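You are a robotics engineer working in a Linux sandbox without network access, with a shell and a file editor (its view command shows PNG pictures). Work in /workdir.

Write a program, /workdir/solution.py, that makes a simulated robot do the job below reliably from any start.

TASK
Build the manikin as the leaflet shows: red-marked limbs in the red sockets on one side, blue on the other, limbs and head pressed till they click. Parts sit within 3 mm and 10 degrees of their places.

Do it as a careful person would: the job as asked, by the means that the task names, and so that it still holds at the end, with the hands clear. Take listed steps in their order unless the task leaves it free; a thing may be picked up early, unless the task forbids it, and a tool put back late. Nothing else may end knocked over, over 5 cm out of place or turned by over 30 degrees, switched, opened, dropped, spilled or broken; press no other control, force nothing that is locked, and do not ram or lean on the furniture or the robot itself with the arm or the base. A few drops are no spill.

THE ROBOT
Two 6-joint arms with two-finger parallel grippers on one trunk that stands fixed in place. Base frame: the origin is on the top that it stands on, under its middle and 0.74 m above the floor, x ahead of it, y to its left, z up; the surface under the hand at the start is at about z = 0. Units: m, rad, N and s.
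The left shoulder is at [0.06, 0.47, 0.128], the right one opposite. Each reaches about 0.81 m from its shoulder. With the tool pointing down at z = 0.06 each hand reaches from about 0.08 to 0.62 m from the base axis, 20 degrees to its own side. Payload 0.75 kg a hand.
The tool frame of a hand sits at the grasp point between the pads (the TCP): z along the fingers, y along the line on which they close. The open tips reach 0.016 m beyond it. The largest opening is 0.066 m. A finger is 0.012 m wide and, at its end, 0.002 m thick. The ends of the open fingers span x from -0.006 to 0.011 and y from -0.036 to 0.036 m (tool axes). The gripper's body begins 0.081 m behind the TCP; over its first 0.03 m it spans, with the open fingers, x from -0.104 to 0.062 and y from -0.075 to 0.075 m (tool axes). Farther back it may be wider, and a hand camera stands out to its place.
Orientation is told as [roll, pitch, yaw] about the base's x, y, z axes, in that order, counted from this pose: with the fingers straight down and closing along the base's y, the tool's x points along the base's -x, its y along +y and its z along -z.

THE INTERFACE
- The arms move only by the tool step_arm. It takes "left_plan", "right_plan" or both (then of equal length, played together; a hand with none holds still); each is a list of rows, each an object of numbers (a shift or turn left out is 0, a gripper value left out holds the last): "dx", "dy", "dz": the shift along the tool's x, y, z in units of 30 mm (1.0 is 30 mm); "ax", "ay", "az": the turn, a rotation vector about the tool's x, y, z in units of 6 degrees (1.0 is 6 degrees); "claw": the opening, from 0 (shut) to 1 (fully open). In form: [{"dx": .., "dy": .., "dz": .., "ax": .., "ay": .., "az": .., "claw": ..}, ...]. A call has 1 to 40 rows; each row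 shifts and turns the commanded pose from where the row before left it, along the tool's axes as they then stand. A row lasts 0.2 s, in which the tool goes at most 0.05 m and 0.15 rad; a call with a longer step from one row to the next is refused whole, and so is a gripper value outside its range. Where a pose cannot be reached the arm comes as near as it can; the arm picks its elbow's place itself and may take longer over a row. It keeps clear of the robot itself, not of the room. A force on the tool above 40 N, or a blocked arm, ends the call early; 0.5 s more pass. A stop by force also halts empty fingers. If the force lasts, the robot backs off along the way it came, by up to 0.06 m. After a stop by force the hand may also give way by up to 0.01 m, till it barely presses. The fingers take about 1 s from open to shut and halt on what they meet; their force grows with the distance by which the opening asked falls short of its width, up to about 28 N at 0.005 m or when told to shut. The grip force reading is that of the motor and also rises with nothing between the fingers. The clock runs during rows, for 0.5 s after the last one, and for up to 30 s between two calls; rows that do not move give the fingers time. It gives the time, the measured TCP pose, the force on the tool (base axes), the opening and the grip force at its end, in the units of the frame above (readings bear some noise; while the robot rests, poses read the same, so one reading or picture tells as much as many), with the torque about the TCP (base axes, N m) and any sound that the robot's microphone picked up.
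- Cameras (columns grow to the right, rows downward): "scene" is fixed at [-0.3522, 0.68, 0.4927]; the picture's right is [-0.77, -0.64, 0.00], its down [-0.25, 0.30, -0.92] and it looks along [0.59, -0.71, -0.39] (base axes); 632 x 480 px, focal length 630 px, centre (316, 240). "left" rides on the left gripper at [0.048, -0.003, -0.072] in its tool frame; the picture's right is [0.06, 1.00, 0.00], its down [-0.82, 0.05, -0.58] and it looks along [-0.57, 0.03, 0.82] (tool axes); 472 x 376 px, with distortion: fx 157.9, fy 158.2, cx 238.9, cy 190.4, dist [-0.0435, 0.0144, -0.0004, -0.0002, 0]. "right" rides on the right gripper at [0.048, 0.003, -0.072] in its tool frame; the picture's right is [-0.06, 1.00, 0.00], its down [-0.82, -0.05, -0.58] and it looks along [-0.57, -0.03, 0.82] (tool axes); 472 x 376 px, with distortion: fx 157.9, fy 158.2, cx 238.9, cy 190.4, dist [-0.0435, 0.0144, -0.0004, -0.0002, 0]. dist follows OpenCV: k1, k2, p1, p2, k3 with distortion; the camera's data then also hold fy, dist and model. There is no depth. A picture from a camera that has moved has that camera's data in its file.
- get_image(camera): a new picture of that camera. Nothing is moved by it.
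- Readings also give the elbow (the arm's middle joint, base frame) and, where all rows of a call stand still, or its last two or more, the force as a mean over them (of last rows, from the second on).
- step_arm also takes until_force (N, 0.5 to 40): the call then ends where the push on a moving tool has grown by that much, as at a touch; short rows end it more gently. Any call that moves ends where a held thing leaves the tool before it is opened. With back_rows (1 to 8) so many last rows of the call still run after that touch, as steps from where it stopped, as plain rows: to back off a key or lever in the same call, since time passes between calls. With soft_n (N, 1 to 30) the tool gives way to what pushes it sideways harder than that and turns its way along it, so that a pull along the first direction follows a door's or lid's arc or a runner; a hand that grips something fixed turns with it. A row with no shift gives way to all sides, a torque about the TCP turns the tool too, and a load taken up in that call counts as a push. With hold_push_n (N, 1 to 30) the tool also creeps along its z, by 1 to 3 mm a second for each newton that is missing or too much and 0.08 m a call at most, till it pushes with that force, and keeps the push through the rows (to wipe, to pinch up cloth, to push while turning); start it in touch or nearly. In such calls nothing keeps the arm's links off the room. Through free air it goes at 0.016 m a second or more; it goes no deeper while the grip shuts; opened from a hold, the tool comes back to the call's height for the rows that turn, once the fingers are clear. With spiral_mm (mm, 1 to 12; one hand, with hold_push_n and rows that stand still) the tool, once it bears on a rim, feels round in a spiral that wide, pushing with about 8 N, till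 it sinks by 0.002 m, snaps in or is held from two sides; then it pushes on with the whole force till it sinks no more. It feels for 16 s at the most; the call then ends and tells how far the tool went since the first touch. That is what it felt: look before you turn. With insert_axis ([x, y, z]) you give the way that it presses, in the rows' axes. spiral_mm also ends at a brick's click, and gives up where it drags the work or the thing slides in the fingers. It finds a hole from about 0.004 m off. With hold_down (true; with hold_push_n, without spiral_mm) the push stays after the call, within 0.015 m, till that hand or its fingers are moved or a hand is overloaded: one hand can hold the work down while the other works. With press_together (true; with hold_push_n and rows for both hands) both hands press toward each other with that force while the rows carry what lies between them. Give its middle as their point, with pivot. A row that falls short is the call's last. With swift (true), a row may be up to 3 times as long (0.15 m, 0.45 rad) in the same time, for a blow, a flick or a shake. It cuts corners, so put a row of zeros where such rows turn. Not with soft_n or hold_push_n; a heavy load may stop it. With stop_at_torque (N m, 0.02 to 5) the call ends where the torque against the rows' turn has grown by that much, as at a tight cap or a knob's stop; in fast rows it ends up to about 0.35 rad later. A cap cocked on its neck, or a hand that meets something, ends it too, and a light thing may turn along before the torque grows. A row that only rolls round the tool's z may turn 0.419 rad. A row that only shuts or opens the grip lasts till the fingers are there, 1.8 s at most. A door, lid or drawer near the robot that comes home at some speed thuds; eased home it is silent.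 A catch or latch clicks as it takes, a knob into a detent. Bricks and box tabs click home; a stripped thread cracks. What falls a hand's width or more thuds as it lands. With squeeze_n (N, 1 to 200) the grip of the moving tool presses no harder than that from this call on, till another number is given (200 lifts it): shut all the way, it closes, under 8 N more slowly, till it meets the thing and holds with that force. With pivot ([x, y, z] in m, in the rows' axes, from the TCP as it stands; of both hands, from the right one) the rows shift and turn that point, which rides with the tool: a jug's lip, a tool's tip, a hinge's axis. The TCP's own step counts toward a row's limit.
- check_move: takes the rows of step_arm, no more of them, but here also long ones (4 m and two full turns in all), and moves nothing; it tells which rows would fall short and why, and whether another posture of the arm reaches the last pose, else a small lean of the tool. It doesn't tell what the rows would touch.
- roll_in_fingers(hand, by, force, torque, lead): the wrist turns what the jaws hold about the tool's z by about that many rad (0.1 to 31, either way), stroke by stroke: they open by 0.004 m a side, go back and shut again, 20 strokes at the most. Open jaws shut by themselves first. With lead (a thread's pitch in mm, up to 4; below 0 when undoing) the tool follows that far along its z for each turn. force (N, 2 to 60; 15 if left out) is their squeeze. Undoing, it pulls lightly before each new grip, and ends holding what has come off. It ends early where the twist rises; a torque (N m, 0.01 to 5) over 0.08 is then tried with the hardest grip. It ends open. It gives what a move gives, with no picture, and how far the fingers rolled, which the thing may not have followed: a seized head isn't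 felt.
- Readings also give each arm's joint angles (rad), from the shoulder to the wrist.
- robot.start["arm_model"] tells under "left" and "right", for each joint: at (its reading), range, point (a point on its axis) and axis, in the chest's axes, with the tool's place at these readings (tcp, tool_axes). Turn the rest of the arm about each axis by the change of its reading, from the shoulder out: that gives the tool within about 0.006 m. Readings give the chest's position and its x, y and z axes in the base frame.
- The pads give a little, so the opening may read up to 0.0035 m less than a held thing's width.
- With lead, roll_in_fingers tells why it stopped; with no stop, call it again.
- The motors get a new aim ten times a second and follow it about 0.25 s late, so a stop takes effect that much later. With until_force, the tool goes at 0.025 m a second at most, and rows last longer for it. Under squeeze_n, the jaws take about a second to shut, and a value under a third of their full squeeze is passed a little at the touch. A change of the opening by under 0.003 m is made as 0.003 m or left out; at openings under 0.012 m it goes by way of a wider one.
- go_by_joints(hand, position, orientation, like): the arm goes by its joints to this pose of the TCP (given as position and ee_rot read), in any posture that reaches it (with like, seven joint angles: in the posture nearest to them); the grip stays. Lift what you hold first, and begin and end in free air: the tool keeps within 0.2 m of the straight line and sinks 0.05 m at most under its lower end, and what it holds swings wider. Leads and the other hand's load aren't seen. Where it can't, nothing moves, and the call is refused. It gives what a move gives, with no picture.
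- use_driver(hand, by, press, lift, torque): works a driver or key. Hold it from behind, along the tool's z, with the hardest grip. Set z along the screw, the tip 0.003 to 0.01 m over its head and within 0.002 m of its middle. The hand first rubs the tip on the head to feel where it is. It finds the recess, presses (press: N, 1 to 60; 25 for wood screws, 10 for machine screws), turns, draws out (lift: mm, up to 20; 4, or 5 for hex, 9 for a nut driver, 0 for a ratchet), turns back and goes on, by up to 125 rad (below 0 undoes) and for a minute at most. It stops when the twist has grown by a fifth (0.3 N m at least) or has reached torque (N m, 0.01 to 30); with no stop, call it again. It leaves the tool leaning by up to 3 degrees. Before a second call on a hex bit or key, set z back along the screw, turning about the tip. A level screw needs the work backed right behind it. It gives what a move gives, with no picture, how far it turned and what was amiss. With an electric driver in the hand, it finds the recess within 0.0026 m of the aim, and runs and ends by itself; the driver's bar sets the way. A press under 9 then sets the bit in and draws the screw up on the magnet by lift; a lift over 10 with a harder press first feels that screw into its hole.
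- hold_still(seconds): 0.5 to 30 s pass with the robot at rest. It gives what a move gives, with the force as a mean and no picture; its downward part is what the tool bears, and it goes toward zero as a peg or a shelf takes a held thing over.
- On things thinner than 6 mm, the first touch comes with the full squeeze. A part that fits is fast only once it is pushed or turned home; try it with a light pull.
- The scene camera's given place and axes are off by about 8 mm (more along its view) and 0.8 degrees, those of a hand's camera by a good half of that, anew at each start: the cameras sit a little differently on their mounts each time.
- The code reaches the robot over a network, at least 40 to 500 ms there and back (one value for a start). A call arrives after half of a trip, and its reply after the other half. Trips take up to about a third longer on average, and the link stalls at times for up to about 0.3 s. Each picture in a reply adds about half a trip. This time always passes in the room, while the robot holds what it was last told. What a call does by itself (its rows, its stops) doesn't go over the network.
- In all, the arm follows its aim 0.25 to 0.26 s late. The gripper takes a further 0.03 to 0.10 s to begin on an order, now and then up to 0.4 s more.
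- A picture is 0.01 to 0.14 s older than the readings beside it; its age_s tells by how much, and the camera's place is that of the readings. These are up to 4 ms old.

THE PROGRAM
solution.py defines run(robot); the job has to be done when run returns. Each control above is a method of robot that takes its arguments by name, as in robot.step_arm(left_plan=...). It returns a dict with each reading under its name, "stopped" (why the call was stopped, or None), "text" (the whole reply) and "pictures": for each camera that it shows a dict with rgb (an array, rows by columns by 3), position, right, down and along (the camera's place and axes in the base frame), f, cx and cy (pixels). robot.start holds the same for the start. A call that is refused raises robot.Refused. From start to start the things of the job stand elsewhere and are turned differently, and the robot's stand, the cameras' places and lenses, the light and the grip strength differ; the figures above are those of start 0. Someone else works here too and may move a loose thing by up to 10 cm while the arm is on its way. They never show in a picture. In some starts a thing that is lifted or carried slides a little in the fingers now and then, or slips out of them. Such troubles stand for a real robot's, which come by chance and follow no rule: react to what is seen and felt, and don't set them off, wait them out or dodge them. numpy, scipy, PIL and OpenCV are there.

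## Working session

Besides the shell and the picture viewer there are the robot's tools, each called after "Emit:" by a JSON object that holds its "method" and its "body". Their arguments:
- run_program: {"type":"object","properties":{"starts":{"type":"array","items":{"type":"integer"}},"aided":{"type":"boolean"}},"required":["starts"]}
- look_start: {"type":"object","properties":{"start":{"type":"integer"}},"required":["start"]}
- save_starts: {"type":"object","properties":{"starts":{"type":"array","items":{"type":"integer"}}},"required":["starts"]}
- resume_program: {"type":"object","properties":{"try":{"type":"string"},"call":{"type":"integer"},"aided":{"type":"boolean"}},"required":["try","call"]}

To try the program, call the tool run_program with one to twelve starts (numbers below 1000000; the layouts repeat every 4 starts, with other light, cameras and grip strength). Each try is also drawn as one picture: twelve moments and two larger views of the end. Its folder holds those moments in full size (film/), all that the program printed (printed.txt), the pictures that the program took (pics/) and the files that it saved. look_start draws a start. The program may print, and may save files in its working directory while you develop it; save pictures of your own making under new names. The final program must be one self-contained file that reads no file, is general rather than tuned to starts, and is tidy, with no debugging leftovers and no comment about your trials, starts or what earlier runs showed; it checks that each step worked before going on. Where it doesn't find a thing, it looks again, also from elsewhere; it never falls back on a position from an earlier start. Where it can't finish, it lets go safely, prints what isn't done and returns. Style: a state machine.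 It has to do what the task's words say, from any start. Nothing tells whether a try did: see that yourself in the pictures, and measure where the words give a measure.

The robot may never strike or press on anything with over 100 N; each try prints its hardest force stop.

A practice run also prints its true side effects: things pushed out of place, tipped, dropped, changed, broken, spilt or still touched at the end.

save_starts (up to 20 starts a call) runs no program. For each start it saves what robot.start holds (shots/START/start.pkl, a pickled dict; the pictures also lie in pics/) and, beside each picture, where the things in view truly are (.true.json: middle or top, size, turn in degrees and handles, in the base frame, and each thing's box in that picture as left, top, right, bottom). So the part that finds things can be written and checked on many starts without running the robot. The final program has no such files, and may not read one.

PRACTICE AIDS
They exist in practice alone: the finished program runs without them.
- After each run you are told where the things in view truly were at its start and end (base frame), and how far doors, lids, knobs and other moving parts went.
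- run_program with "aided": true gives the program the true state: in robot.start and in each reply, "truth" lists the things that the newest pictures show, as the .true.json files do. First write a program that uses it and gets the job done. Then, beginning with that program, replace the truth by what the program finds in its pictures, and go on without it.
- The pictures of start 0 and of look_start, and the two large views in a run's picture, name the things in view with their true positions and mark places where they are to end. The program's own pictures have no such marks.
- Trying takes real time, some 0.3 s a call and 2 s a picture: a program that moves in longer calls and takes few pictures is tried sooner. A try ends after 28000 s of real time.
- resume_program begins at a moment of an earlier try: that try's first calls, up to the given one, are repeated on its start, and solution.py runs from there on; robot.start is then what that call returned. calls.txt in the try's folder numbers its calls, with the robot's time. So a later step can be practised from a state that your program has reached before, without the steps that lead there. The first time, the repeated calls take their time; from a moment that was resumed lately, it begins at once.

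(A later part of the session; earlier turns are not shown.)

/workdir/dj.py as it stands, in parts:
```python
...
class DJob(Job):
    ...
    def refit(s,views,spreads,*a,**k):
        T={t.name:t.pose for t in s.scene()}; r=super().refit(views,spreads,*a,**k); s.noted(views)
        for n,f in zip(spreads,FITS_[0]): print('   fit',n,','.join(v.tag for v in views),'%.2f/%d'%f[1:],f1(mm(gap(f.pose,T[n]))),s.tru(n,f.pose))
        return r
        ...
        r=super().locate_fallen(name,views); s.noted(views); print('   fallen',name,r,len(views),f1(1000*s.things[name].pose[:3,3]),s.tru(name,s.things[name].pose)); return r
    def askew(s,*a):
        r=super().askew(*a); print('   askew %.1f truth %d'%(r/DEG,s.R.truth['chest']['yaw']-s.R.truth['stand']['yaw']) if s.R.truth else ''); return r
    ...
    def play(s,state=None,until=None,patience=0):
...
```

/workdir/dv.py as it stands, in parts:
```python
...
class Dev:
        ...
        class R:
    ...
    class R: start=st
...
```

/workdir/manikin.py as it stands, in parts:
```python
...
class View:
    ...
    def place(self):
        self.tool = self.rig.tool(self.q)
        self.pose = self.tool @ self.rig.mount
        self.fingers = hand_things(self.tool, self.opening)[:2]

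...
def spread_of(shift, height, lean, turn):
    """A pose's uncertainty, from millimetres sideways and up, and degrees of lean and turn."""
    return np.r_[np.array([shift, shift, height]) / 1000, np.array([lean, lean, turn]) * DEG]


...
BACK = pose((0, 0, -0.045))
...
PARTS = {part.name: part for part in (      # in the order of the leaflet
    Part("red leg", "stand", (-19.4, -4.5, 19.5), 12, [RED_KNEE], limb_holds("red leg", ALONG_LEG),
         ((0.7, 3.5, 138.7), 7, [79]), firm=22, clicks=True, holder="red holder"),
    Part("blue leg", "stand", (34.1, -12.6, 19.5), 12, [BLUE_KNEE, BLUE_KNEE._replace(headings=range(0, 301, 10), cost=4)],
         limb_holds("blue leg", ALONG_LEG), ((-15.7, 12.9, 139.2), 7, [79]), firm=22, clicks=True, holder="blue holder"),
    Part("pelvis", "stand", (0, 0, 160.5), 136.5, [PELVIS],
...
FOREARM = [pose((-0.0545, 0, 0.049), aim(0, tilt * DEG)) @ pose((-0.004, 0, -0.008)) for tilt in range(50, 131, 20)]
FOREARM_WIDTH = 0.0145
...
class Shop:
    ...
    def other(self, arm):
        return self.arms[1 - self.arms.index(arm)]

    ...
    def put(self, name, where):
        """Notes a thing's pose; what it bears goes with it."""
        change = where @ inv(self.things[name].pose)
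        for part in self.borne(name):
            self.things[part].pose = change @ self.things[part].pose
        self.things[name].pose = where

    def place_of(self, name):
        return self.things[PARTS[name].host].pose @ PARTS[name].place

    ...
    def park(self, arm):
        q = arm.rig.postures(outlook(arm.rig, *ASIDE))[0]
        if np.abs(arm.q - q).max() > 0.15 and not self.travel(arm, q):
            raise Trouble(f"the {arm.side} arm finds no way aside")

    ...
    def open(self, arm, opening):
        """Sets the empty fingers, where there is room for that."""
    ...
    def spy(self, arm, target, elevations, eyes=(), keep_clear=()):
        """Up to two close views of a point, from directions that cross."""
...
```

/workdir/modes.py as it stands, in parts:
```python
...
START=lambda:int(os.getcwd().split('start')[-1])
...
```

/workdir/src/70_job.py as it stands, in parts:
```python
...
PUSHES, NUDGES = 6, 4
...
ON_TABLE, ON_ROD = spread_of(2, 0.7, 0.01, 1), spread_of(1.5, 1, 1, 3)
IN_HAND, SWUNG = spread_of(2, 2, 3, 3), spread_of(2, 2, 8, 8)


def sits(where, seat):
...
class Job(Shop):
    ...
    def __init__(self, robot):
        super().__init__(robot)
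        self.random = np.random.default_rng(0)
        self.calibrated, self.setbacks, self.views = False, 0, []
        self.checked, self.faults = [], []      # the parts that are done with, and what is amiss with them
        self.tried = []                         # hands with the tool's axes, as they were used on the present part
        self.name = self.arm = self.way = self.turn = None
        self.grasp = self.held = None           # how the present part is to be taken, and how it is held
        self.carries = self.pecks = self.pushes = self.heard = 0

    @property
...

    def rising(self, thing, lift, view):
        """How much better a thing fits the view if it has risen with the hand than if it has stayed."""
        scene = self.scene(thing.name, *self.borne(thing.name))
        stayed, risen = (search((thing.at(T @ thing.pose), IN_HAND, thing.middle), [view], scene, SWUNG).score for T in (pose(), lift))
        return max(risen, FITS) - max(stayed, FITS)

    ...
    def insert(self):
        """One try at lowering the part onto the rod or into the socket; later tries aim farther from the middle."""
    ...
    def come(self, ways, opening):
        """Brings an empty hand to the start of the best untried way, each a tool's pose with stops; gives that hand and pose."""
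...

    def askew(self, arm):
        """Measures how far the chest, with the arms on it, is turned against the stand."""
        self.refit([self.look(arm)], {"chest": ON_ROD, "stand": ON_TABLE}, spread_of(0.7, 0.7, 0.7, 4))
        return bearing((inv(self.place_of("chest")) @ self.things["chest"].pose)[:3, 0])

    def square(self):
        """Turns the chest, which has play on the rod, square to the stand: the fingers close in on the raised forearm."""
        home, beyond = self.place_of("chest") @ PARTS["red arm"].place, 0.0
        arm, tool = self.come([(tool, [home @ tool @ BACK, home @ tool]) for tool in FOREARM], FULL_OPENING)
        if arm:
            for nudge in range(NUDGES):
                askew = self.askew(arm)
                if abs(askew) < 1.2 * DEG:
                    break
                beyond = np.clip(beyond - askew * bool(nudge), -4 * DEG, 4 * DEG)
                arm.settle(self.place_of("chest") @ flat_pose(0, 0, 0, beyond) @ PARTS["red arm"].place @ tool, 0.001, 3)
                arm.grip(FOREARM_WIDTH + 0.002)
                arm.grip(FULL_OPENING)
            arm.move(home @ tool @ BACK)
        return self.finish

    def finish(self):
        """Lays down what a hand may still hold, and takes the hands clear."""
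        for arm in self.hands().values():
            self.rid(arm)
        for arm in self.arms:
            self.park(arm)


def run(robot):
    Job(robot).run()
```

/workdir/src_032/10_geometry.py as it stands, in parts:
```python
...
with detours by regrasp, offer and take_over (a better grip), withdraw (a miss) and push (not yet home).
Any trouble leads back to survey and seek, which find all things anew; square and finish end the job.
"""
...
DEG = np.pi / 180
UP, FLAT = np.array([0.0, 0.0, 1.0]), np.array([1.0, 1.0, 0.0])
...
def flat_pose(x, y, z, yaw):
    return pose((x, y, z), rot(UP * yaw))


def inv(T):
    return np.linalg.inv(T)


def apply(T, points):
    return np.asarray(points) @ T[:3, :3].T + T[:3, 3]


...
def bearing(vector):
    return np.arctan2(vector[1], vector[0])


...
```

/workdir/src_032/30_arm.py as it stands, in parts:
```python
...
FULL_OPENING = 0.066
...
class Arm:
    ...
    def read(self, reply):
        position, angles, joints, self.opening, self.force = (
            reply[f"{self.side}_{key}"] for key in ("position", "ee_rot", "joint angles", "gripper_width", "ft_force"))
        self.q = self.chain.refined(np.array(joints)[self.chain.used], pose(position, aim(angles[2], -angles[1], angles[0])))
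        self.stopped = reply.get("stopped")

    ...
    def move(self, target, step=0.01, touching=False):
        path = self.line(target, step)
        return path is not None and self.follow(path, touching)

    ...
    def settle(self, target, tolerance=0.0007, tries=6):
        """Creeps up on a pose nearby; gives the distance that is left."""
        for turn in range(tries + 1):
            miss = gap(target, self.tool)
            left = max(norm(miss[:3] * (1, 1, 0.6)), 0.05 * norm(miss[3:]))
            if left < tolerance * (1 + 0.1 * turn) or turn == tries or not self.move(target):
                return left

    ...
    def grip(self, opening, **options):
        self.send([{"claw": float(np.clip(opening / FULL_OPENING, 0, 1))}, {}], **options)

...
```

```bash
cd /workdir; grep -v '^    ' runs/035_start37/out.txt | head -60
```

```text
   fit chest 845,849 0.24/178 [0.7 0.3 0.  0.1 0.1 -1.3] vs truth [-1.4 0.6 2. ] yaw 3 tilt 0.7/1
   fit stand 845,849 0.28/127 [-2.4 -0.1 -0.5 0. -0.  0. ] vs truth [-0.9 -0.4 0.9] yaw 0 tilt 0.0/0
EV ('left', (-15, 0)) 3.7 1.0
   fit chest 854,857 0.29/165 [1.8 0.3 0.1 0.1 0.2 -1.1] vs truth [-0.3 0.6 2.1] yaw 3 tilt 0.6/1
   fit stand 854,857 0.30/123 [-2.4 0.6 -0.1 -0. -0.  0. ] vs truth [-0.9 0.3 1.3] yaw 0 tilt 0.0/0
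EV ('right', (-15, 0)) 3.9 1.0
   fit chest 845,849,854,857 0.26/342 [0.7 0.4 -0.  0.1 0.1 -1.9] vs truth [-1.4 0.6 1.9] yaw 2 tilt 0.7/1
   fit stand 845,849,854,857 0.29/249 [-2.5 0.5 -0.4 -0. -0.  0.1] vs truth [-1.  0.2 1. ] yaw 0 tilt 0.0/0
EV ('both', (-15, 0)) 3.1 1.0
   fit chest 861,864 0.27/199 [1.  0.5 -0.6 0.6 -0.2 -1.7] vs truth [-1.3 0.4 1.3] yaw 3 tilt 1.2/1
   fit stand 861,864 0.31/91 [-2.9 -0.4 0.2 0. -0. -0. ] vs truth [-1.4 -0.7 1.6] yaw 0 tilt 0.0/0
EV ('left', (20, 35)) 3.3 1.0
   fit chest 869,872 0.28/257 [0.9 1.4 -0.6 0.7 -0.3 -2.5] vs truth [-1.4 1.3 1.4] yaw 2 tilt 1.3/1
   fit stand 869,872 0.32/96 [-2.4 0.4 -0.1 -0. -0.  0. ] vs truth [-0.9 0.1 1.3] yaw 0 tilt 0.0/0
EV ('right', (20, 35)) 2.5 1.0
   fit chest 861,864,869,872 0.28/459 [0.9 1.1 -0.8 0.7 -0.2 -2.2] vs truth [-1.4 1.1 1.1] yaw 2 tilt 1.3/1
   fit stand 861,864,869,872 0.32/186 [-2.8 -0.1 0.1 0. -0.  0. ] vs truth [-1.3 -0.4 1.5] yaw 0 tilt 0.0/0
EV ('both', (20, 35)) 2.9 1.0
   fit chest 876,879 0.31/147 [0.6 0.3 0.4 -0.7 0.3 -2.5] vs truth [-1.4 1.  2.3] yaw 2 tilt 0.6/1
   fit stand 876,879 0.32/113 [-2.6 -0.1 0.4 0. -0.  0.1] vs truth [-1.1 -0.4 1.8] yaw 0 tilt 0.0/0
EV ('left', (55, 70)) 2.5 1.0
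   fit chest  0.00/0 [0. 0. 0. 0. 0. 0.] vs truth [-2.2 0.3 1.9] yaw 4 tilt 0.7/1
   fit stand  0.00/0 [0. 0. 0. 0. 0. 0.] vs truth [1.5 -0.3 1.4] yaw 0 tilt 0.0/0
EV ('right', (55, 70)) 5.1 1.0
   fit chest 876,879 0.31/147 [0.6 0.3 0.4 -0.7 0.3 -2.5] vs truth [-1.4 1.  2.3] yaw 2 tilt 0.6/1
   fit stand 876,879 0.32/113 [-2.6 -0.1 0.4 0. -0.  0.1] vs truth [-1.1 -0.4 1.8] yaw 0 tilt 0.0/0
EV ('both', (55, 70)) 2.5 1.0
   fit chest 845,849,854,857,861,864,869,872,876,879 0.28/931 [0.9 0.9 -0.2 0.4 -0.1 -2.1] vs truth [-1.4 0.9 1.7] yaw 2 tilt 1.0/1
   fit stand 845,849,854,857,861,864,869,872,876,879 0.30/554 [-2.8 0.1 -0.  0. -0.  0.1] vs truth [-1.3 -0.2 1.4] yaw 0 tilt 0.0/0
EV all 2.8 1.0
TRUTH {'stand': ([0.299, 0.053, 0.149], -72.0), 'chest': ([0.299, 0.052, 0.24], -71.0), 'red arm': ([0.278, 0.111, 0.299], -70.0), 'blue arm': ([0.313, -0.006, 0.221], -69.0)}
```

```bash
cd /workdir && cat > /tmp/e.py <<'E'
s=open('src/70_job.py').read()
a=s.index('    def askew(self, arm):'); b=s.index('    def finish(self):')
s=s[:a]+'''    def square(self):
        """Measures from all round how far the chest, which has play on the rod, is turned against the stand."""
        views = []
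        for arm in self.arms:
            self.park(self.other(arm))
            views += self.spy(arm, apply(self.things["head"].pose, PARTS["head"].spot + UP * 0.005), (20, 35, 50))
        self.refit(views, {"chest": ON_ROD, "stand": ON_TABLE}, spread_of(0.7, 0.7, 0.7, 4))
        askew = bearing((inv(self.place_of("chest")) @ self.things["chest"].pose)[:3, 0])
        self.beyond = np.clip(self.beyond - 0.7 * askew, -4 * DEG, 4 * DEG)
        return self.nudge if abs(askew) > 1.2 * DEG and self.nudges < NUDGES else self.finish

    def nudge(self):
        """Turns the chest back: the fingers close in on the raised forearm, a little beyond its place."""
        self.nudges, self.tried = self.nudges + 1, []
        target = self.place_of("chest") @ flat_pose(0, 0, 0, self.beyond) @ PARTS["red arm"].place
        arm, tool = self.come([(tool, [target @ tool @ BACK, target @ tool]) for tool in FOREARM], FULL_OPENING)
        if not arm:
            return self.finish
        arm.settle(target @ tool, 0.001, 3)
        arm.grip(FOREARM_WIDTH + 0.002)
        arm.grip(FULL_OPENING)
        arm.move(target @ tool @ BACK)
        self.put("chest", self.place_of("chest"))
        return self.square

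'''+s[b:]
s=s.replace("        self.carries = self.pecks = self.pushes = self.heard = 0\n","        self.beyond = 0.0                       # how far past square the chest has to be nudged, for the play in the joints\n        self.carries = self.pecks = self.pushes = self.nudges = self.heard = 0\n")
open('src/70_job.py','w').write(s)
s=open('src/10_geometry.py').read()
s=s.replace("square and finish end the job.","square, nudge and finish end the job.")
open('src/10_geometry.py','w').write(s)
s=open('dj.py').read()
a=s.index('    def askew(s,*a):'); b=s.index('    def rising')
s=s[:a]+'''    def square(s):
        r=super().square(); T=s.R.truth
        if T: print('   askew %.1f beyond %.1f'%(bearing((inv(s.place_of("chest"))@s.things["chest"].pose)[:3,0])/DEG,s.beyond/DEG),[(T[k]['centre'][:2],T[k]['yaw']) for k in('stand','chest','red arm','blue arm')])
        return r
'''+s[b:]
open('dj.py','w').write(s)
E
python /tmp/e.py && python build.py && cat > solution.py <<'E'
import sys; sys.path.insert(0,'/workdir')
from modes import *
T={37:('029_start37',838),42:('029_start42',826),44:('031_start44',865),45:('031_start45',693),46:('031_start46',731)}
def run(robot): DJob(robot,T[START()]).play(patience=2)
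E
grep -n "def apply" -A3 src/10_geometry.py; cat src/30_arm.py
```

```text
56:def apply(T, points):
57-    return np.asarray(points) @ T[:3, :3].T + T[:3, 3]
58-
59-


# ---------------------------------------------------------------- moving an arm

FULL_OPENING = 0.066
STIFFNESS = np.array([90, 205, 220, 45, 95, 30])        # of each joint, in N m a radian
FRICTION = np.array([0.25, 0.33, 0.42, 0.15, 0.12, 0.22]) * DEG       # how far each joint trails its aim


def step_row(A, B):
    step = inv(A) @ B
    values = np.r_[step[:3, 3] / 0.03, rotvec(step[:3, :3]) / (6 * DEG)]
    return dict(zip(("dx", "dy", "dz", "ax", "ay", "az"), map(float, values)))


def eased(steps):
    """Shares of a way that is so many full steps long, with short steps at both ends."""
    count = int(np.ceil(steps)) + min(3, int(2 * steps))
    speeds = np.minimum(np.minimum(np.arange(1, count + 1), np.arange(count, 0, -1)), 2.5) if count else np.ones(1)
    return np.cumsum(speeds) / speeds.sum()


class Link:
    """The robot, and all that it has heard."""

    def __init__(self, robot):
        self.robot, self.sounds = robot, []
        self.arms = [Arm(self, side) for side in SIDES]

    def call(self, control, **arguments):
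        try:
            return getattr(self.robot, control)(**arguments)
        except self.robot.Refused as refusal:
            raise Trouble(f"the robot refuses: {refusal}")

    def step(self, **arguments):
        reply = self.call("step_arm", **arguments)
        self.sounds += [line for line in reply["text"].splitlines() if line.startswith("heard")]
        for arm in self.arms:       # a resting arm creeps, too
            arm.read(reply)
        for arm in self.arms:
            if arm.load and (arm.opening < 0.006 or f"({arm.side} hand): the held thing left" in reply["text"]):
                lost, arm.load = arm.load, None
                for each in self.arms:
                    each.sent, each.rest = None, each.q
                raise Trouble(f"the {lost.name} has slipped out of the fingers")
        return reply


class Arm:
    """Moves one arm along paths of joint readings, making up for its sag and friction."""

    def __init__(self, link, side):
        self.link, self.side = link, side
        self.rig = Rig(link.robot.start, side)
        self.chain = self.rig.chain
        self.read(link.robot.start)
        self.rest = self.q          # where it would come to rest without friction
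        self.sent = None            # where it was sent, while something may hold it back
        self.load = None            # the thing in the fingers, posed in the tool's frame

    def read(self, reply):
        position, angles, joints, self.opening, self.force = (
            reply[f"{self.side}_{key}"] for key in ("position", "ee_rot", "joint angles", "gripper_width", "ft_force"))
        self.q = self.chain.refined(np.array(joints)[self.chain.used], pose(position, aim(angles[2], -angles[1], angles[0])))
        self.stopped = reply.get("stopped")

    @property
    def goal(self):
        return self.q if self.sent is None else self.sent

    @property
    def tool(self):
        return self.rig.tool(self.q)

    def sag(self, q):
        T, points, axes = self.chain.forward(q)
        levers = np.cross(axes, T[:3, 3] - 0.12 * T[:3, 2] - points)[:, 2]
        return levers * (0, 0.036, 0.029, 0.09, 0.035, 0)

    def send(self, rows, **options):
        """Plays rows; tells whether all of them were played."""
        reply = self.link.step(**{self.side + "_plan": rows}, **options)
        return not self.stopped and "out of reach" not in reply["text"]

    def follow(self, path, touching=False):
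        """Passes one set of joint readings a row; tells whether all the rows were played.

        In free air the next move starts from where the arm has got to; in touch, from where it was sent.
        """
        for first in range(0, len(path), 38):
            before = self.goal
            lag = self.rest - before
            aims = [before + self.sag(before) + lag]
            for q in path[first:first + 38]:
                lag = np.clip(lag + q - before, -FRICTION, FRICTION)
                aims.append(q + self.sag(q) + lag)
                before = q
            poses = [self.chain.forward(q)[0] for q in aims]
            done = self.send([step_row(a, b) for a, b in zip(poses, poses[1:])] + [{}])
            self.sent = before if done and touching else None
            self.rest = self.goal + lag * done
            if not done:
                return False
        return True

    def line(self, target, step):
        """Joint readings along the straight way to the target, or None."""
        q = self.goal
        start, path = self.rig.tool(q), []
        way = gap(target, start)
        for share in eased(max(norm(way[:3]) / step, norm(way[3:]) / min(0.12, 5 * step))):
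            q = self.rig.solve(between(start, target, share), q)
            if q is None:
                return None
            path.append(q)
        return path

    def move(self, target, step=0.01, touching=False):
        path = self.line(target, step)
        return path is not None and self.follow(path, touching)

    def legs(self, corners, step):
        """Joint readings along straight ways from corner to corner, easing in and out of each."""
        path = []
        for start, goal in zip(corners, corners[1:]):
            tools = [self.rig.tool(q) for q in np.linspace(start, goal, 9)]
            ways = np.array([gap(a, b) for a, b in zip(tools, tools[1:])])
            pace = max(8 * norm(ways[:, :3]).max() / step, 8 * norm(ways[:, 3:]).max() / 0.12, np.abs(goal - start).max() / 0.16)
            path += [start + share * (goal - start) for share in eased(pace) if pace]
        return path

    def settle(self, target, tolerance=0.0007, tries=6):
        """Creeps up on a pose nearby; gives the distance that is left."""
        for turn in range(tries + 1):
            miss = gap(target, self.tool)
            left = max(norm(miss[:3] * (1, 1, 0.6)), 0.05 * norm(miss[3:]))
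            if left < tolerance * (1 + 0.1 * turn) or turn == tries or not self.move(target):
                return left

    def lean(self, q, point, force):
        """Aims so far beyond these joint readings that the hand presses straight down on a point with that force."""
        _, points, axes = self.rig.true.forward(q)
        goal = q + np.cross(axes, point - points) @ (-force * UP) / STIFFNESS
        return self.follow(np.linspace(self.goal, goal, int(np.abs(goal - self.goal).max() / 0.04) + 3)[1:], True)

    def grip(self, opening, **options):
        self.send([{"claw": float(np.clip(opening / FULL_OPENING, 0, 1))}, {}], **options)

    def look(self):
        picture = self.link.call("get_image", camera=self.side)["pictures"][self.side]
        return View(picture, self.rig, self.q, self.opening)
```

Emit:
{"method": "resume_program", "body": {"try": "029_start37", "call": 838, "aided": true}}

```text
start 37: the program ran to its end; ended at 1461 s after 44 calls; force stops 0; side effects: none; picture: runs/036_start37/film.png
truly, at the start (base frame, m): manikin stand middle [0.299, 0.053, 0.149], turned -72.0 degrees; manikin pelvis middle [0.15, 0.027, 0.016], turned -83.0 degrees; manikin chest middle [0.039, 0.165, 0.029], turned -53.0 degrees; manikin neck middle [0.131, -0.047, 0.008], turned -103.0 degrees; straight manikin leg middle [0.332, 0.247, 0.084], turned -69.0 degrees; bent manikin leg middle [0.338, -0.088, 0.084], turned -121.0 degrees; raised manikin arm middle [0.293, 0.356, 0.15], turned -69.0 degrees; hanging manikin arm middle [0.267, -0.188, 0.07], turned -121.0 degrees; manikin head middle [0.048, -0.128, 0.02], turned -117.0 degrees; limb holder middle [0.306, -0.135, 0.053], turned -121.0 degrees; leaflet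 middle [0.532, 0.031, 0.133], turned -88.0 degrees; limb holder middle [0.318, 0.29, 0.053], turned -69.0 degrees
truly, at the end (base frame, m): manikin stand middle [0.299, 0.053, 0.149], turned -72.0 degrees; manikin pelvis middle [0.299, 0.052, 0.177], turned -75.0 degrees; manikin waist ball middle [0.299, 0.052, 0.202], turned -27.0 degrees; manikin chest middle [0.299, 0.052, 0.24], turned -74.0 degrees; manikin neck middle [0.299, 0.053, 0.277], turned 15.0 degrees; straight manikin leg middle [0.287, 0.069, 0.084], turned -74.0 degrees; bent manikin leg middle [0.297, 0.025, 0.084], turned -74.0 degrees; raised manikin arm middle [0.282, 0.112, 0.3], turned -74.0 degrees; hanging manikin arm middle [0.31, -0.006, 0.22], turned -73.0 degrees; manikin head middle [0.299, 0.053, 0.304], turned 51.0 degrees; limb holder middle [0.318, 0.29, 0.053], turned -69.0 degrees
```

Emit:
{"method": "resume_program", "body": {"try": "031_start44", "call": 865, "aided": true}}

```text
start 44: the program ran to its end; ended at 1489 s after 45 calls; force stops 0; side effects: none; picture: runs/037_start44/film.png
truly, at the start (base frame, m): manikin stand middle [0.22, 0.08, 0.149], turned -89.0 degrees; manikin pelvis middle [0.131, -0.045, 0.016], turned -117.0 degrees; manikin chest middle [0.04, 0.226, 0.029], turned -58.0 degrees; manikin neck middle [0.156, -0.145, 0.008], turned -112.0 degrees; straight manikin leg middle [0.27, 0.218, 0.084], turned -85.0 degrees; bent manikin leg middle [0.244, -0.094, 0.084], turned -91.0 degrees; raised manikin arm middle [0.261, 0.333, 0.15], turned -85.0 degrees; hanging manikin arm middle [0.235, -0.216, 0.07], turned -91.0 degrees; manikin head middle [0.047, -0.185, 0.02], turned -123.0 degrees; leaflet middle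 [0.485, 0.155, 0.133], turned -88.0 degrees; limb holder middle [0.242, -0.151, 0.053], turned -91.0 degrees; limb holder middle [0.268, 0.263, 0.053], turned -85.0 degrees
truly, at the end (base frame, m): manikin stand middle [0.219, 0.08, 0.149], turned -89.0 degrees; manikin pelvis middle [0.22, 0.079, 0.177], turned -92.0 degrees; manikin waist ball middle [0.22, 0.079, 0.202], turned -57.0 degrees; manikin chest middle [0.219, 0.08, 0.24], turned -92.0 degrees; manikin neck middle [0.219, 0.08, 0.277], turned -93.0 degrees; straight manikin leg middle [0.213, 0.098, 0.084], turned -89.0 degrees; bent manikin leg middle [0.209, 0.054, 0.084], turned -89.0 degrees; raised manikin arm middle [0.221, 0.141, 0.3], turned -90.0 degrees; hanging manikin arm middle [0.211, 0.021, 0.22], turned -92.0 degrees; manikin head middle [0.22, 0.079, 0.305], turned 87.0 degrees; limb holder middle [0.268, 0.263, 0.053], turned -84.0 degrees; ink pad middle [0.065, -0.72, 0.147], turned -90.0 degrees; leaflet middle [0.485, 0.155, 0.133], turned -88.0 degrees
```

```bash
cd /workdir; for f in runs/036_start37/out.txt runs/037_start44/out.txt; do echo == $f; cut -c1-200 $f | head -50; done
```

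```text
== runs/036_start37/out.txt
#838 square red arm t1355 real0 w0.0 
   fit chest 845,848,852,855 0.28/441 [1.4 1.1 -0.8 0.8 -0.4 -2.1] vs truth [-1.  1.  1.1] yaw 2 tilt 1.5/1
   fit stand 845,848,852,855 0.32/186 [-2.8 -0.  0.2 0. -0. -0. ] vs truth [-1.3 -0.3 1.6] yaw 0 tilt 0.0/0
   askew 3.0 beyond -2.1 [([0.299, 0.053], -72.0), ([0.299, 0.052], -71.0), ([0.278, 0.111], -70.0), ([0.313, -0.006], -69.0)]
#855 nudge red arm t1403 real37 w66.0 
    settle 3 [1.3 -0.4 -0.6 -0.  0.2 -0. ]
!!MOVED #866 red arm [0.278, 0.111, 0.299] -70.0 1 -> [0.282, 0.112, 0.299] -74.0 0
    move #868 l [0.6 -0.5 1.6 -0.3 -0.3 0.1] F [-1.2 -1.6 -5.1] w66.0 
#868 square red arm t1426 real59 w66.0 
   fit chest 871,874,878,881 0.30/441 [0.5 0.7 -0.7 0.9 -0.7 -0.9] vs truth [-1.2 1.  1.4] yaw 1 tilt 1.2/0
   fit stand 871,874,878,881 0.32/176 [-0.  0.  0.1 0.  0.  0. ] vs truth [-1.4 -0.3 1.7] yaw 0 tilt 0.0/0
   askew -1.0 beyond -1.4 [([0.299, 0.053], -72.0), ([0.299, 0.052], -74.0), ([0.282, 0.112], -74.0), ([0.31, -0.006], -73.0)]
#881 finish red arm t1453 real83 w66.0 
END ['red leg', 'blue leg', 'pelvis', 'waist', 'chest', 'neck', 'head', 'blue arm', 'red arm'] []
== runs/037_start44/out.txt
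#865 square red arm t1375 real0 w24.3 
      #872 t1399 l  F [6.2, -8.7, -0.3] w 0.0655 left hand out of reach, approached as far as the arm can: row 16 (row 16: the arm can't take that pose from this posture; short by 0.005 m and 0.087 ra
   fit chest 871,875,880,883 0.29/405 [0.3 0.6 -0.2 0.9 -0.1 2.8] vs truth [0.8 0.3 0.8] yaw 1 tilt 0.9/0
   fit stand 871,875,880,883 0.35/195 [-0.4 -0.3 0.9 0. -0. -0. ] vs truth [1.4 -1.3 2. ] yaw -2 tilt 0.0/0
   askew -2.5 beyond 1.7 [([0.219, 0.08], -89.0), ([0.22, 0.079], -94.0), ([0.223, 0.141], -92.0), ([0.209, 0.021], -95.0)]
#883 nudge red arm t1427 real40 w65.5 
    settle 3 [0.1 0.1 -1.7 0.6 0.2 0.4]
    move #896 l [-1.9 -0.9 -0.1 -0.3 -0.1 -0.2] F [-2.4 -0.9 -4.7] w65.8 
#896 square red arm t1452 real59 w65.8 
   fit chest 899,902,906,909 0.28/335 [0.2 -0.1 -0.1 0.4 -0.5 -1.2] vs truth [1.3 -1.6 2.5] yaw 0 tilt 0.7/0
   fit stand 899,902,906,909 0.37/182 [-0.1 0.  0.3 0.  0. -0.1] vs truth [1.4 -1.3 2.2] yaw -2 tilt 0.0/0
   askew -1.1 beyond 2.5 [([0.219, 0.08], -89.0), ([0.219, 0.08], -92.0), ([0.221, 0.141], -90.0), ([0.211, 0.021], -92.0)]
#909 finish red arm t1481 real82 w65.8 
END ['red leg', 'blue leg', 'pelvis', 'waist', 'chest', 'neck', 'head', 'blue arm', 'red arm'] []
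```

```bash
cd /workdir && cat > /tmp/yw.py <<'E'
import glob,re,collections,numpy as np
S=collections.defaultdict(list)
for f in sorted(glob.glob('runs/02[89]_*/out.txt')+glob.glob('runs/031*/out.txt')):
    st=None;row={}
    for l in open(f):
        m=re.match(r'#\d+ (\w+) (.*?) ?t\d',l)
        if m: st=m.groups()
        m=re.match(r'   (?:fit|found) stand .*yaw (\S+) tilt',l)
        if m:
            k='survey' if 'found' in l else st[1]
            row.setdefault(k,[]).append(float(m[1]))
    print(f[5:-8],*[f"{k[:6]}:"+''.join('%+d'%x for x in v[-5:]) for k,v in row.items()])
    for k,v in row.items(): S[k].append(v[-1])
for k,v in S.items():
    v=np.array(v); print(k,len(v),v.mean(0).round(2),v.std(0).round(2))
E
python /tmp/yw.py | sed 's/+0/ 0/g'
```

```text
028_start28 survey: 0 red le: 0 0 0 0 blue l:+1+1+1 0 pelvis: 0 0 0 0 waist: 0 0 0 chest:-1-1-1 0 neck: 0 0 0 head: 0 0 0 0 0 blue a: 0 0-1 red ar:-2-2-2
028_start29 survey: 0 red le: 0 0 0 blue l:-1-1 0 pelvis: 0 0-1 waist: 0 0 0 chest: 0 0 0 0 neck: 0 0 0 head: 0 0 0 0 0 blue a: 0 0+1+1+1 red ar:+1+1 0
028_start30 survey: 0 red le: 0 0 0 0 0 blue l: 0 0-1 0 pelvis: 0 0-1 waist:-1-1-1 0 chest: 0-1-1 0 neck: 0 0 0 head: 0 0 0 0 0 blue a: 0 0 0+1+1 red ar: 0-1-1-1 0
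028_start31 survey: 0-1 red le: 0 0 0-1 blue l:-1-1-1 pelvis:-1-1-1-2 waist:-2-2-2 chest:-1-1-1-1 neck:-1-1-1-1 head:-1-1-1-1-1 blue a:-1-1-1-1-1 red ar:-1-1-3
028_start32 survey: 0 red le: 0 0 0 0 blue l: 0 0 0 0 0 pelvis: 0 0 0-1 waist: 0 0 0 0 chest:-1 0 0 0 neck: 0 0 0 head: 0 0 0 0 0 blue a: 0 0 0 0-2 red ar:-2-2-2-2-2
028_start33 survey: 0+1 red le: 0 0 0 0+1 blue l: 0 0 0 0 pelvis: 0 0 0 0 waist:+1+1+1 chest:+1+1+1+1+2 neck:+2+2+2+2 head:+2+2+2+2+2 blue a:+2+2+1 red ar:+1+1+1+1+2
028_start34 survey: 0 red le: 0 0 0 blue l:-1-1-1 0 pelvis: 0 0-1 waist:-1-1-1-1 chest:-1-1-1 neck:-1-1-1 head:-1-1-1-1-1 blue a:-1-1 0 0-2 red ar:-4-4-4-4-5
028_start35 survey: 0 red le: 0 0 0 0 blue l:-1-1-1-1 pelvis:-1-1-2 waist:-1-1-1 chest:-1-1-1-1 neck:-1-1-1-1 head:-1-1-1-1-1 blue a:-1-1-1-1-2 red ar:-2-2-2-1
029_start36 survey: 0 0 0 0 red le:-1-1-1 0 blue l: 0 0 0-1 0 pelvis: 0 0 0-1 waist: 0 0 0 0 chest: 0 0 0 neck:-1-1-1-1 head:-1-1-1-1-1 blue a:-1-1-1-1-1 red ar:-1-1-1-1-1
029_start37 survey:+1 red le:+1+1+1+1 blue l: 0 0-1-1 0 pelvis: 0 0-1 waist:-1-1-1 0 chest: 0 0 0 neck: 0 0 0 0 head: 0 0 0 0 0 blue a: 0 0+1+1+1 red ar:+1 0 0 0 0
029_start38 survey: 0-2 red le:+1 0 0 0 0 blue l: 0 0 0 0 0 pelvis: 0 0 0 0-1 waist:-1-1-1-1 chest:-1-1-1-1 neck: 0 0 0 0 head: 0 0 0 0 0 blue a: 0 0 0 0 0 red ar:-2-2-2-1-1
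029_start39 survey:-1-1 0 red le: 0 0 0 blue l:-1-1-1-1 pelvis:-1-1-1-1 waist:-2-2-2-2 chest:-2-2-1 neck:-1-1-1 head:-1-1-1-1-1 blue a:-1-1-1 0-1 red ar: 0 0-1-1-1
029_start40 survey: 0 red le: 0 0 0 0 0 blue l: 0 0 0 pelvis: 0 0 0-1 waist:-1-1-1 chest:-1-1-1 0 neck: 0 0 0 0 head: 0 0 0 0 0 blue a: 0 0 0 0 0 red ar:+1+1 0 0 0
029_start41 survey: 0 0+1 red le:+1+1+1+1+1 blue l: 0 0 0 0 pelvis: 0 0 0-1 waist:-1-1 0 chest: 0 0 0 0 neck:+1+1+1+1 head: 0 0+1+1+1 blue a:+1+1+2+2+2 red ar:+2+2+2+2+1
029_start42 survey: 0 red le: 0 0 0 0 blue l: 0 0 0 0 pelvis: 0 0 0 waist: 0 0 0 0 0 chest: 0 0 0 0 neck: 0 0 0 head: 0 0+1+1+1 blue a: 0 0 0 0 0 red ar: 0 0 0 0+1
029_start43 survey: 0 0 0 0 red le: 0 0 0 0 0 blue l:-1-1-1 pelvis:-1-1-2 waist:-1-1-1-1 chest: 0 0 0 neck: 0 0 0 head: 0 0 0 0 0 blue a: 0 0 0 0 0 red ar: 0+1+1+1 0
031_start44 survey: 0 red le:-1-1-1 0 blue l: 0 0 0 0 0 pelvis: 0 0-1 waist:-1-1-1-1 chest:-1-1-1 neck:-1-1-1-1 head:-1-1-1-1-1 blue a:-1-1-1-1-1 red ar:-1-2-1-1-1
031_start45 survey: 0 red le:+1+1+1 blue l: 0 0 0 0 pelvis: 0 0 0-1 waist:-1-1-1-1 chest:-1-1-1 neck:-1-1-1-1 head:-1-1-1-1-1 blue a:-1-1-1 red ar:-1-1-1-1-1
031_start46 survey: 0 red le: 0 0 0 0 0 blue l: 0 0 0 0 0 pelvis: 0 0 0 waist: 0 0 0 0 chest: 0 0 0 0 neck:+1+1+1 head:+1+1+1+1+1 blue a:+1+1+1+1 red ar:+1+1+1+1+1
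031_start47 survey: 0 0 0 0 0 red le: 0 0 0 0 0 blue l:-1-1-1-1 pelvis:-1-1-1-1 waist:-1-1-1 0 chest: 0 0 0+1 neck:-2-2-2-2 head:-2-2-2-2-2 blue a: 0 0 0 0 0 red ar: 0 0 0 0 0
031_start48 survey: 0 0 0 0 red le:-1-1-1 0+1 blue l:+1+1+1+2 pelvis:+2+2+2+1 waist: 0 0 0 chest: 0 0 0 neck: 0 0 0 head: 0 0 0 0 0 blue a: 0 0 0 0 0 red ar: 0 0 0 0 0
031_start49 survey:+1+1+1+1+1 red le:+1+1+1 blue l: 0 0 0 0 0 pelvis: 0 0 0 0 waist: 0 0 0 chest: 0 0 0 neck:+1+1+1+1 head:+1+1+2+2+2
031_start50 survey: 0 0 0 0 red le: 0 0 0 0 0 blue l: 0 0 0 0 0 pelvis: 0 0 0 waist: 0 0-1 chest:-1-1-1-1 0 neck:+1+1+1+1 head:+1 0+1+1+1 blue a: 0 0 0 0 0 red ar: 0 0 0 0 0
031_start51 survey: 0 0
survey 24 0.04 0.61
red leg 23 0.22 0.51
blue leg 23 -0.13 0.61
pelvis 23 -0.78 0.72
waist 23 -0.48 0.71
chest 23 -0.17 0.7
neck 23 -0.13 0.9
head 23 -0.04 1.0
blue arm 22 -0.23 1.08
red arm 22 -0.59 1.47
```

```bash
cd /workdir && cat > /tmp/e.py <<'E'
s=open('src/70_job.py').read()
a='''        for arm in self.arms:
            self.park(self.other(arm))
            views += self.spy(arm, apply(self.things["head"].pose, PARTS["head"].spot + UP * 0.005), (20, 35, 50))
'''
b='''        for arm, target in product(self.arms, apply(self.things["stand"].pose, (BEFORE_FEET, OVER_HEAD))):
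            self.park(self.other(arm))
            views += self.spy(arm, target, (20, 35, 50))
'''
assert a in s
s=s.replace(a,b)
s=s.replace('IN_HAND, SWUNG = spread_of(2, 2, 3, 3), spread_of(2, 2, 8, 8)\n','IN_HAND, SWUNG = spread_of(2, 2, 3, 3), spread_of(2, 2, 8, 8)\nBEFORE_FEET, OVER_HEAD = (0.007, -0.04, 0.025), (0, 0, 0.329)       # points to look at, in the stand\'s frame\n')
open('src/70_job.py','w').write(s)
E
python /tmp/e.py && python build.py
```

```text
(no output)
```

Emit:
{"method": "resume_program", "body": {"try": "031_start44", "call": 865, "aided": true}}

```text
start 44: the program ran to its end; ended at 1627 s after 77 calls; force stops 0; side effects: none; picture: runs/038_start44/film.png
truly, at the start (base frame, m): manikin stand middle [0.22, 0.08, 0.149], turned -89.0 degrees; manikin pelvis middle [0.131, -0.045, 0.016], turned -117.0 degrees; manikin chest middle [0.04, 0.226, 0.029], turned -58.0 degrees; manikin neck middle [0.156, -0.145, 0.008], turned -112.0 degrees; straight manikin leg middle [0.27, 0.218, 0.084], turned -85.0 degrees; bent manikin leg middle [0.244, -0.094, 0.084], turned -91.0 degrees; raised manikin arm middle [0.261, 0.333, 0.15], turned -85.0 degrees; hanging manikin arm middle [0.235, -0.216, 0.07], turned -91.0 degrees; manikin head middle [0.047, -0.185, 0.02], turned -123.0 degrees; leaflet middle [0.485, 0.155, 0.133], turned -88.0 degrees; limb holder middle [0.242, -0.151, 0.053], turned -91.0 degrees; limb holder middle [0.268, 0.263, 0.053], turned -85.0 degrees
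truly, at the end (base frame, m): manikin stand middle [0.219, 0.08, 0.149], turned -89.0 degrees; manikin pelvis middle [0.22, 0.079, 0.177], turned -92.0 degrees; manikin waist ball middle [0.22, 0.079, 0.202], turned -57.0 degrees; manikin chest middle [0.219, 0.08, 0.24], turned -90.0 degrees; manikin neck middle [0.219, 0.08, 0.277], turned -91.0 degrees; straight manikin leg middle [0.213, 0.098, 0.084], turned -89.0 degrees; bent manikin leg middle [0.209, 0.054, 0.084], turned -89.0 degrees; raised manikin arm middle [0.218, 0.141, 0.3], turned -88.0 degrees; hanging manikin arm middle [0.213, 0.02, 0.22], turned -90.0 degrees; manikin head middle [0.22, 0.079, 0.305], turned 87.0 degrees; limb holder middle [0.268, 0.263, 0.053], turned -84.0 degrees; ink pad middle [0.065, -0.72, 0.147], turned -90.0 degrees; leaflet middle [0.485, 0.155, 0.133], turned -88.0 degrees
```

Emit:
{"method": "resume_program", "body": {"try": "029_start37", "call": 838, "aided": true}}

```text
start 37: the program ran to its end; ended at 1566 s after 72 calls; force stops 0; side effects: none; picture: runs/039_start37/film.png
truly, at the start (base frame, m): manikin stand middle [0.299, 0.053, 0.149], turned -72.0 degrees; manikin pelvis middle [0.15, 0.027, 0.016], turned -83.0 degrees; manikin chest middle [0.039, 0.165, 0.029], turned -53.0 degrees; manikin neck middle [0.131, -0.047, 0.008], turned -103.0 degrees; straight manikin leg middle [0.332, 0.247, 0.084], turned -69.0 degrees; bent manikin leg middle [0.338, -0.088, 0.084], turned -121.0 degrees; raised manikin arm middle [0.293, 0.356, 0.15], turned -69.0 degrees; hanging manikin arm middle [0.267, -0.188, 0.07], turned -121.0 degrees; manikin head middle [0.048, -0.128, 0.02], turned -117.0 degrees; limb holder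 middle [0.306, -0.135, 0.053], turned -121.0 degrees; leaflet middle [0.532, 0.031, 0.133], turned -88.0 degrees; limb holder middle [0.318, 0.29, 0.053], turned -69.0 degrees
truly, at the end (base frame, m): manikin stand middle [0.299, 0.053, 0.149], turned -72.0 degrees; manikin pelvis middle [0.299, 0.052, 0.177], turned -75.0 degrees; manikin waist ball middle [0.299, 0.052, 0.202], turned -27.0 degrees; manikin chest middle [0.299, 0.052, 0.24], turned -74.0 degrees; manikin neck middle [0.299, 0.053, 0.277], turned 16.0 degrees; straight manikin leg middle [0.287, 0.069, 0.084], turned -74.0 degrees; bent manikin leg middle [0.297, 0.025, 0.084], turned -74.0 degrees; raised manikin arm middle [0.282, 0.112, 0.299], turned -74.0 degrees; hanging manikin arm middle [0.31, -0.006, 0.22], turned -73.0 degrees; manikin head middle [0.299, 0.053, 0.304], turned 51.0 degrees; limb holder middle [0.318, 0.29, 0.053], turned -69.0 degrees; ink pad middle [0.065, -0.72, 0.147], turned -90.0 degrees
```

```bash
cd /workdir; for f in runs/038_start44/out.txt runs/039_start37/out.txt; do echo == $f; cut -c1-260 $f | head -50; done
```

```text
== runs/038_start44/out.txt
#865 square red arm t1375 real0 w24.3 
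      #876 t1418 l  F [-0.3, 0.5, -0.5] w 0.0655 left hand out of reach, approached as far as the arm can: row 11 (row 11: joint 6 at its end (1 is at the shoulder); short by 0.008 m and 0.035 rad)
   fit chest 872,875,879,882,887,890,894,897 0.22/577 [0.4 -0.4 0.6 -0.7 -0.5 1.1] vs truth [0.7 0.2 1.6] yaw -1 tilt 0.9/0
   fit stand 872,875,879,882,887,890,894,897 0.30/1823 [0.4 -0.2 0.2 0. -0.  0.8] vs truth [2.3 -1.2 1.3] yaw -1 tilt 0.0/0
   askew -5.1 beyond 3.5 [([0.219, 0.08], -89.0), ([0.22, 0.079], -94.0), ([0.223, 0.141], -92.0), ([0.209, 0.021], -95.0)]
#897 nudge red arm t1480 real81 w65.5 
    settle 3 [-0.1 0.6 -0.9 -0.  0.2 0. ]
!!MOVED #908 red arm [0.223, 0.141, 0.3] -92.0 0 -> [0.219, 0.141, 0.3] -88.0 0
!!MOVED #908 blue arm [0.209, 0.021, 0.22] -95.0 0 -> [0.213, 0.02, 0.22] -91.0 0
    move #910 l [-1.6 0.9 1.6 -0.1 -0.2 0.2] F [-2.5 -1.7 -5.9] w65.8 
#910 square red arm t1505 real102 w65.8 
   fit chest 914,917,921,924,929,934,938,941 0.23/494 [-0.1 0.2 -0.6 -0.3 -1.6 -1.3] vs truth [1.4 -0.9 1.2] yaw -1 tilt 1.7/0
   fit stand 914,917,921,924,929,934,938,941 0.31/1705 [-0.2 0.3 0.  0. -0. -0.1] vs truth [2.1 -0.9 1.4] yaw -1 tilt 0.0/0
   askew -1.2 beyond 4.0 [([0.219, 0.08], -89.0), ([0.219, 0.08], -90.0), ([0.218, 0.141], -88.0), ([0.213, 0.02], -90.0)]
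#941 finish red arm t1617 real188 w65.8 
END ['red leg', 'blue leg', 'pelvis', 'waist', 'chest', 'neck', 'head', 'blue arm', 'red arm'] []
== runs/039_start37/out.txt
#838 square red arm t1355 real0 w0.0 
   fit chest 846,849,852,855,859,863,867,870 0.28/571 [1.5 0.4 -0.2 -0.1 -0.3 -2.5] vs truth [-0.8 0.8 1.8] yaw 2 tilt 1.0/1
   fit stand 846,849,852,855,859,863,867,870 0.33/1978 [-2.  0.6 0.2 0. -0. -0.1] vs truth [-0.5 0.3 1.6] yaw 0 tilt 0.0/0
   askew 2.7 beyond -1.9 [([0.299, 0.053], -72.0), ([0.299, 0.052], -71.0), ([0.278, 0.111], -70.0), ([0.313, -0.006], -69.0)]
#870 nudge red arm t1454 real83 w66.0 
    settle 1 [0.5 0.5 -0.8 0.1 -0.3 0.1]
!!MOVED #879 red arm [0.278, 0.111, 0.299] -70.0 1 -> [0.282, 0.112, 0.299] -74.0 0
    move #881 l [-0.6 -1.3 -1.1 0.4 0.4 0.3] F [-0.5 -1.8 -4.4] w66.0 
#881 square red arm t1477 real102 w66.0 
   fit chest 885,888,891,894,898,902,906,909 0.28/646 [-0.5 0.1 0.1 -0. -0.2 -0.5] vs truth [-1.1 1.4 2.2] yaw 2 tilt 0.2/0
   fit stand 885,888,891,894,898,902,906,909 0.34/2020 [0.2 -0. -0.  0.  0.  0.2] vs truth [-0.3 0.2 1.6] yaw 0 tilt 0.0/0
   askew -0.7 beyond -1.4 [([0.299, 0.053], -72.0), ([0.299, 0.052], -74.0), ([0.282, 0.112], -74.0), ([0.31, -0.006], -73.0)]
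#909 finish red arm t1556 real168 w66.0 
END ['red leg', 'blue leg', 'pelvis', 'waist', 'chest', 'neck', 'head', 'blue arm', 'red arm'] []
```

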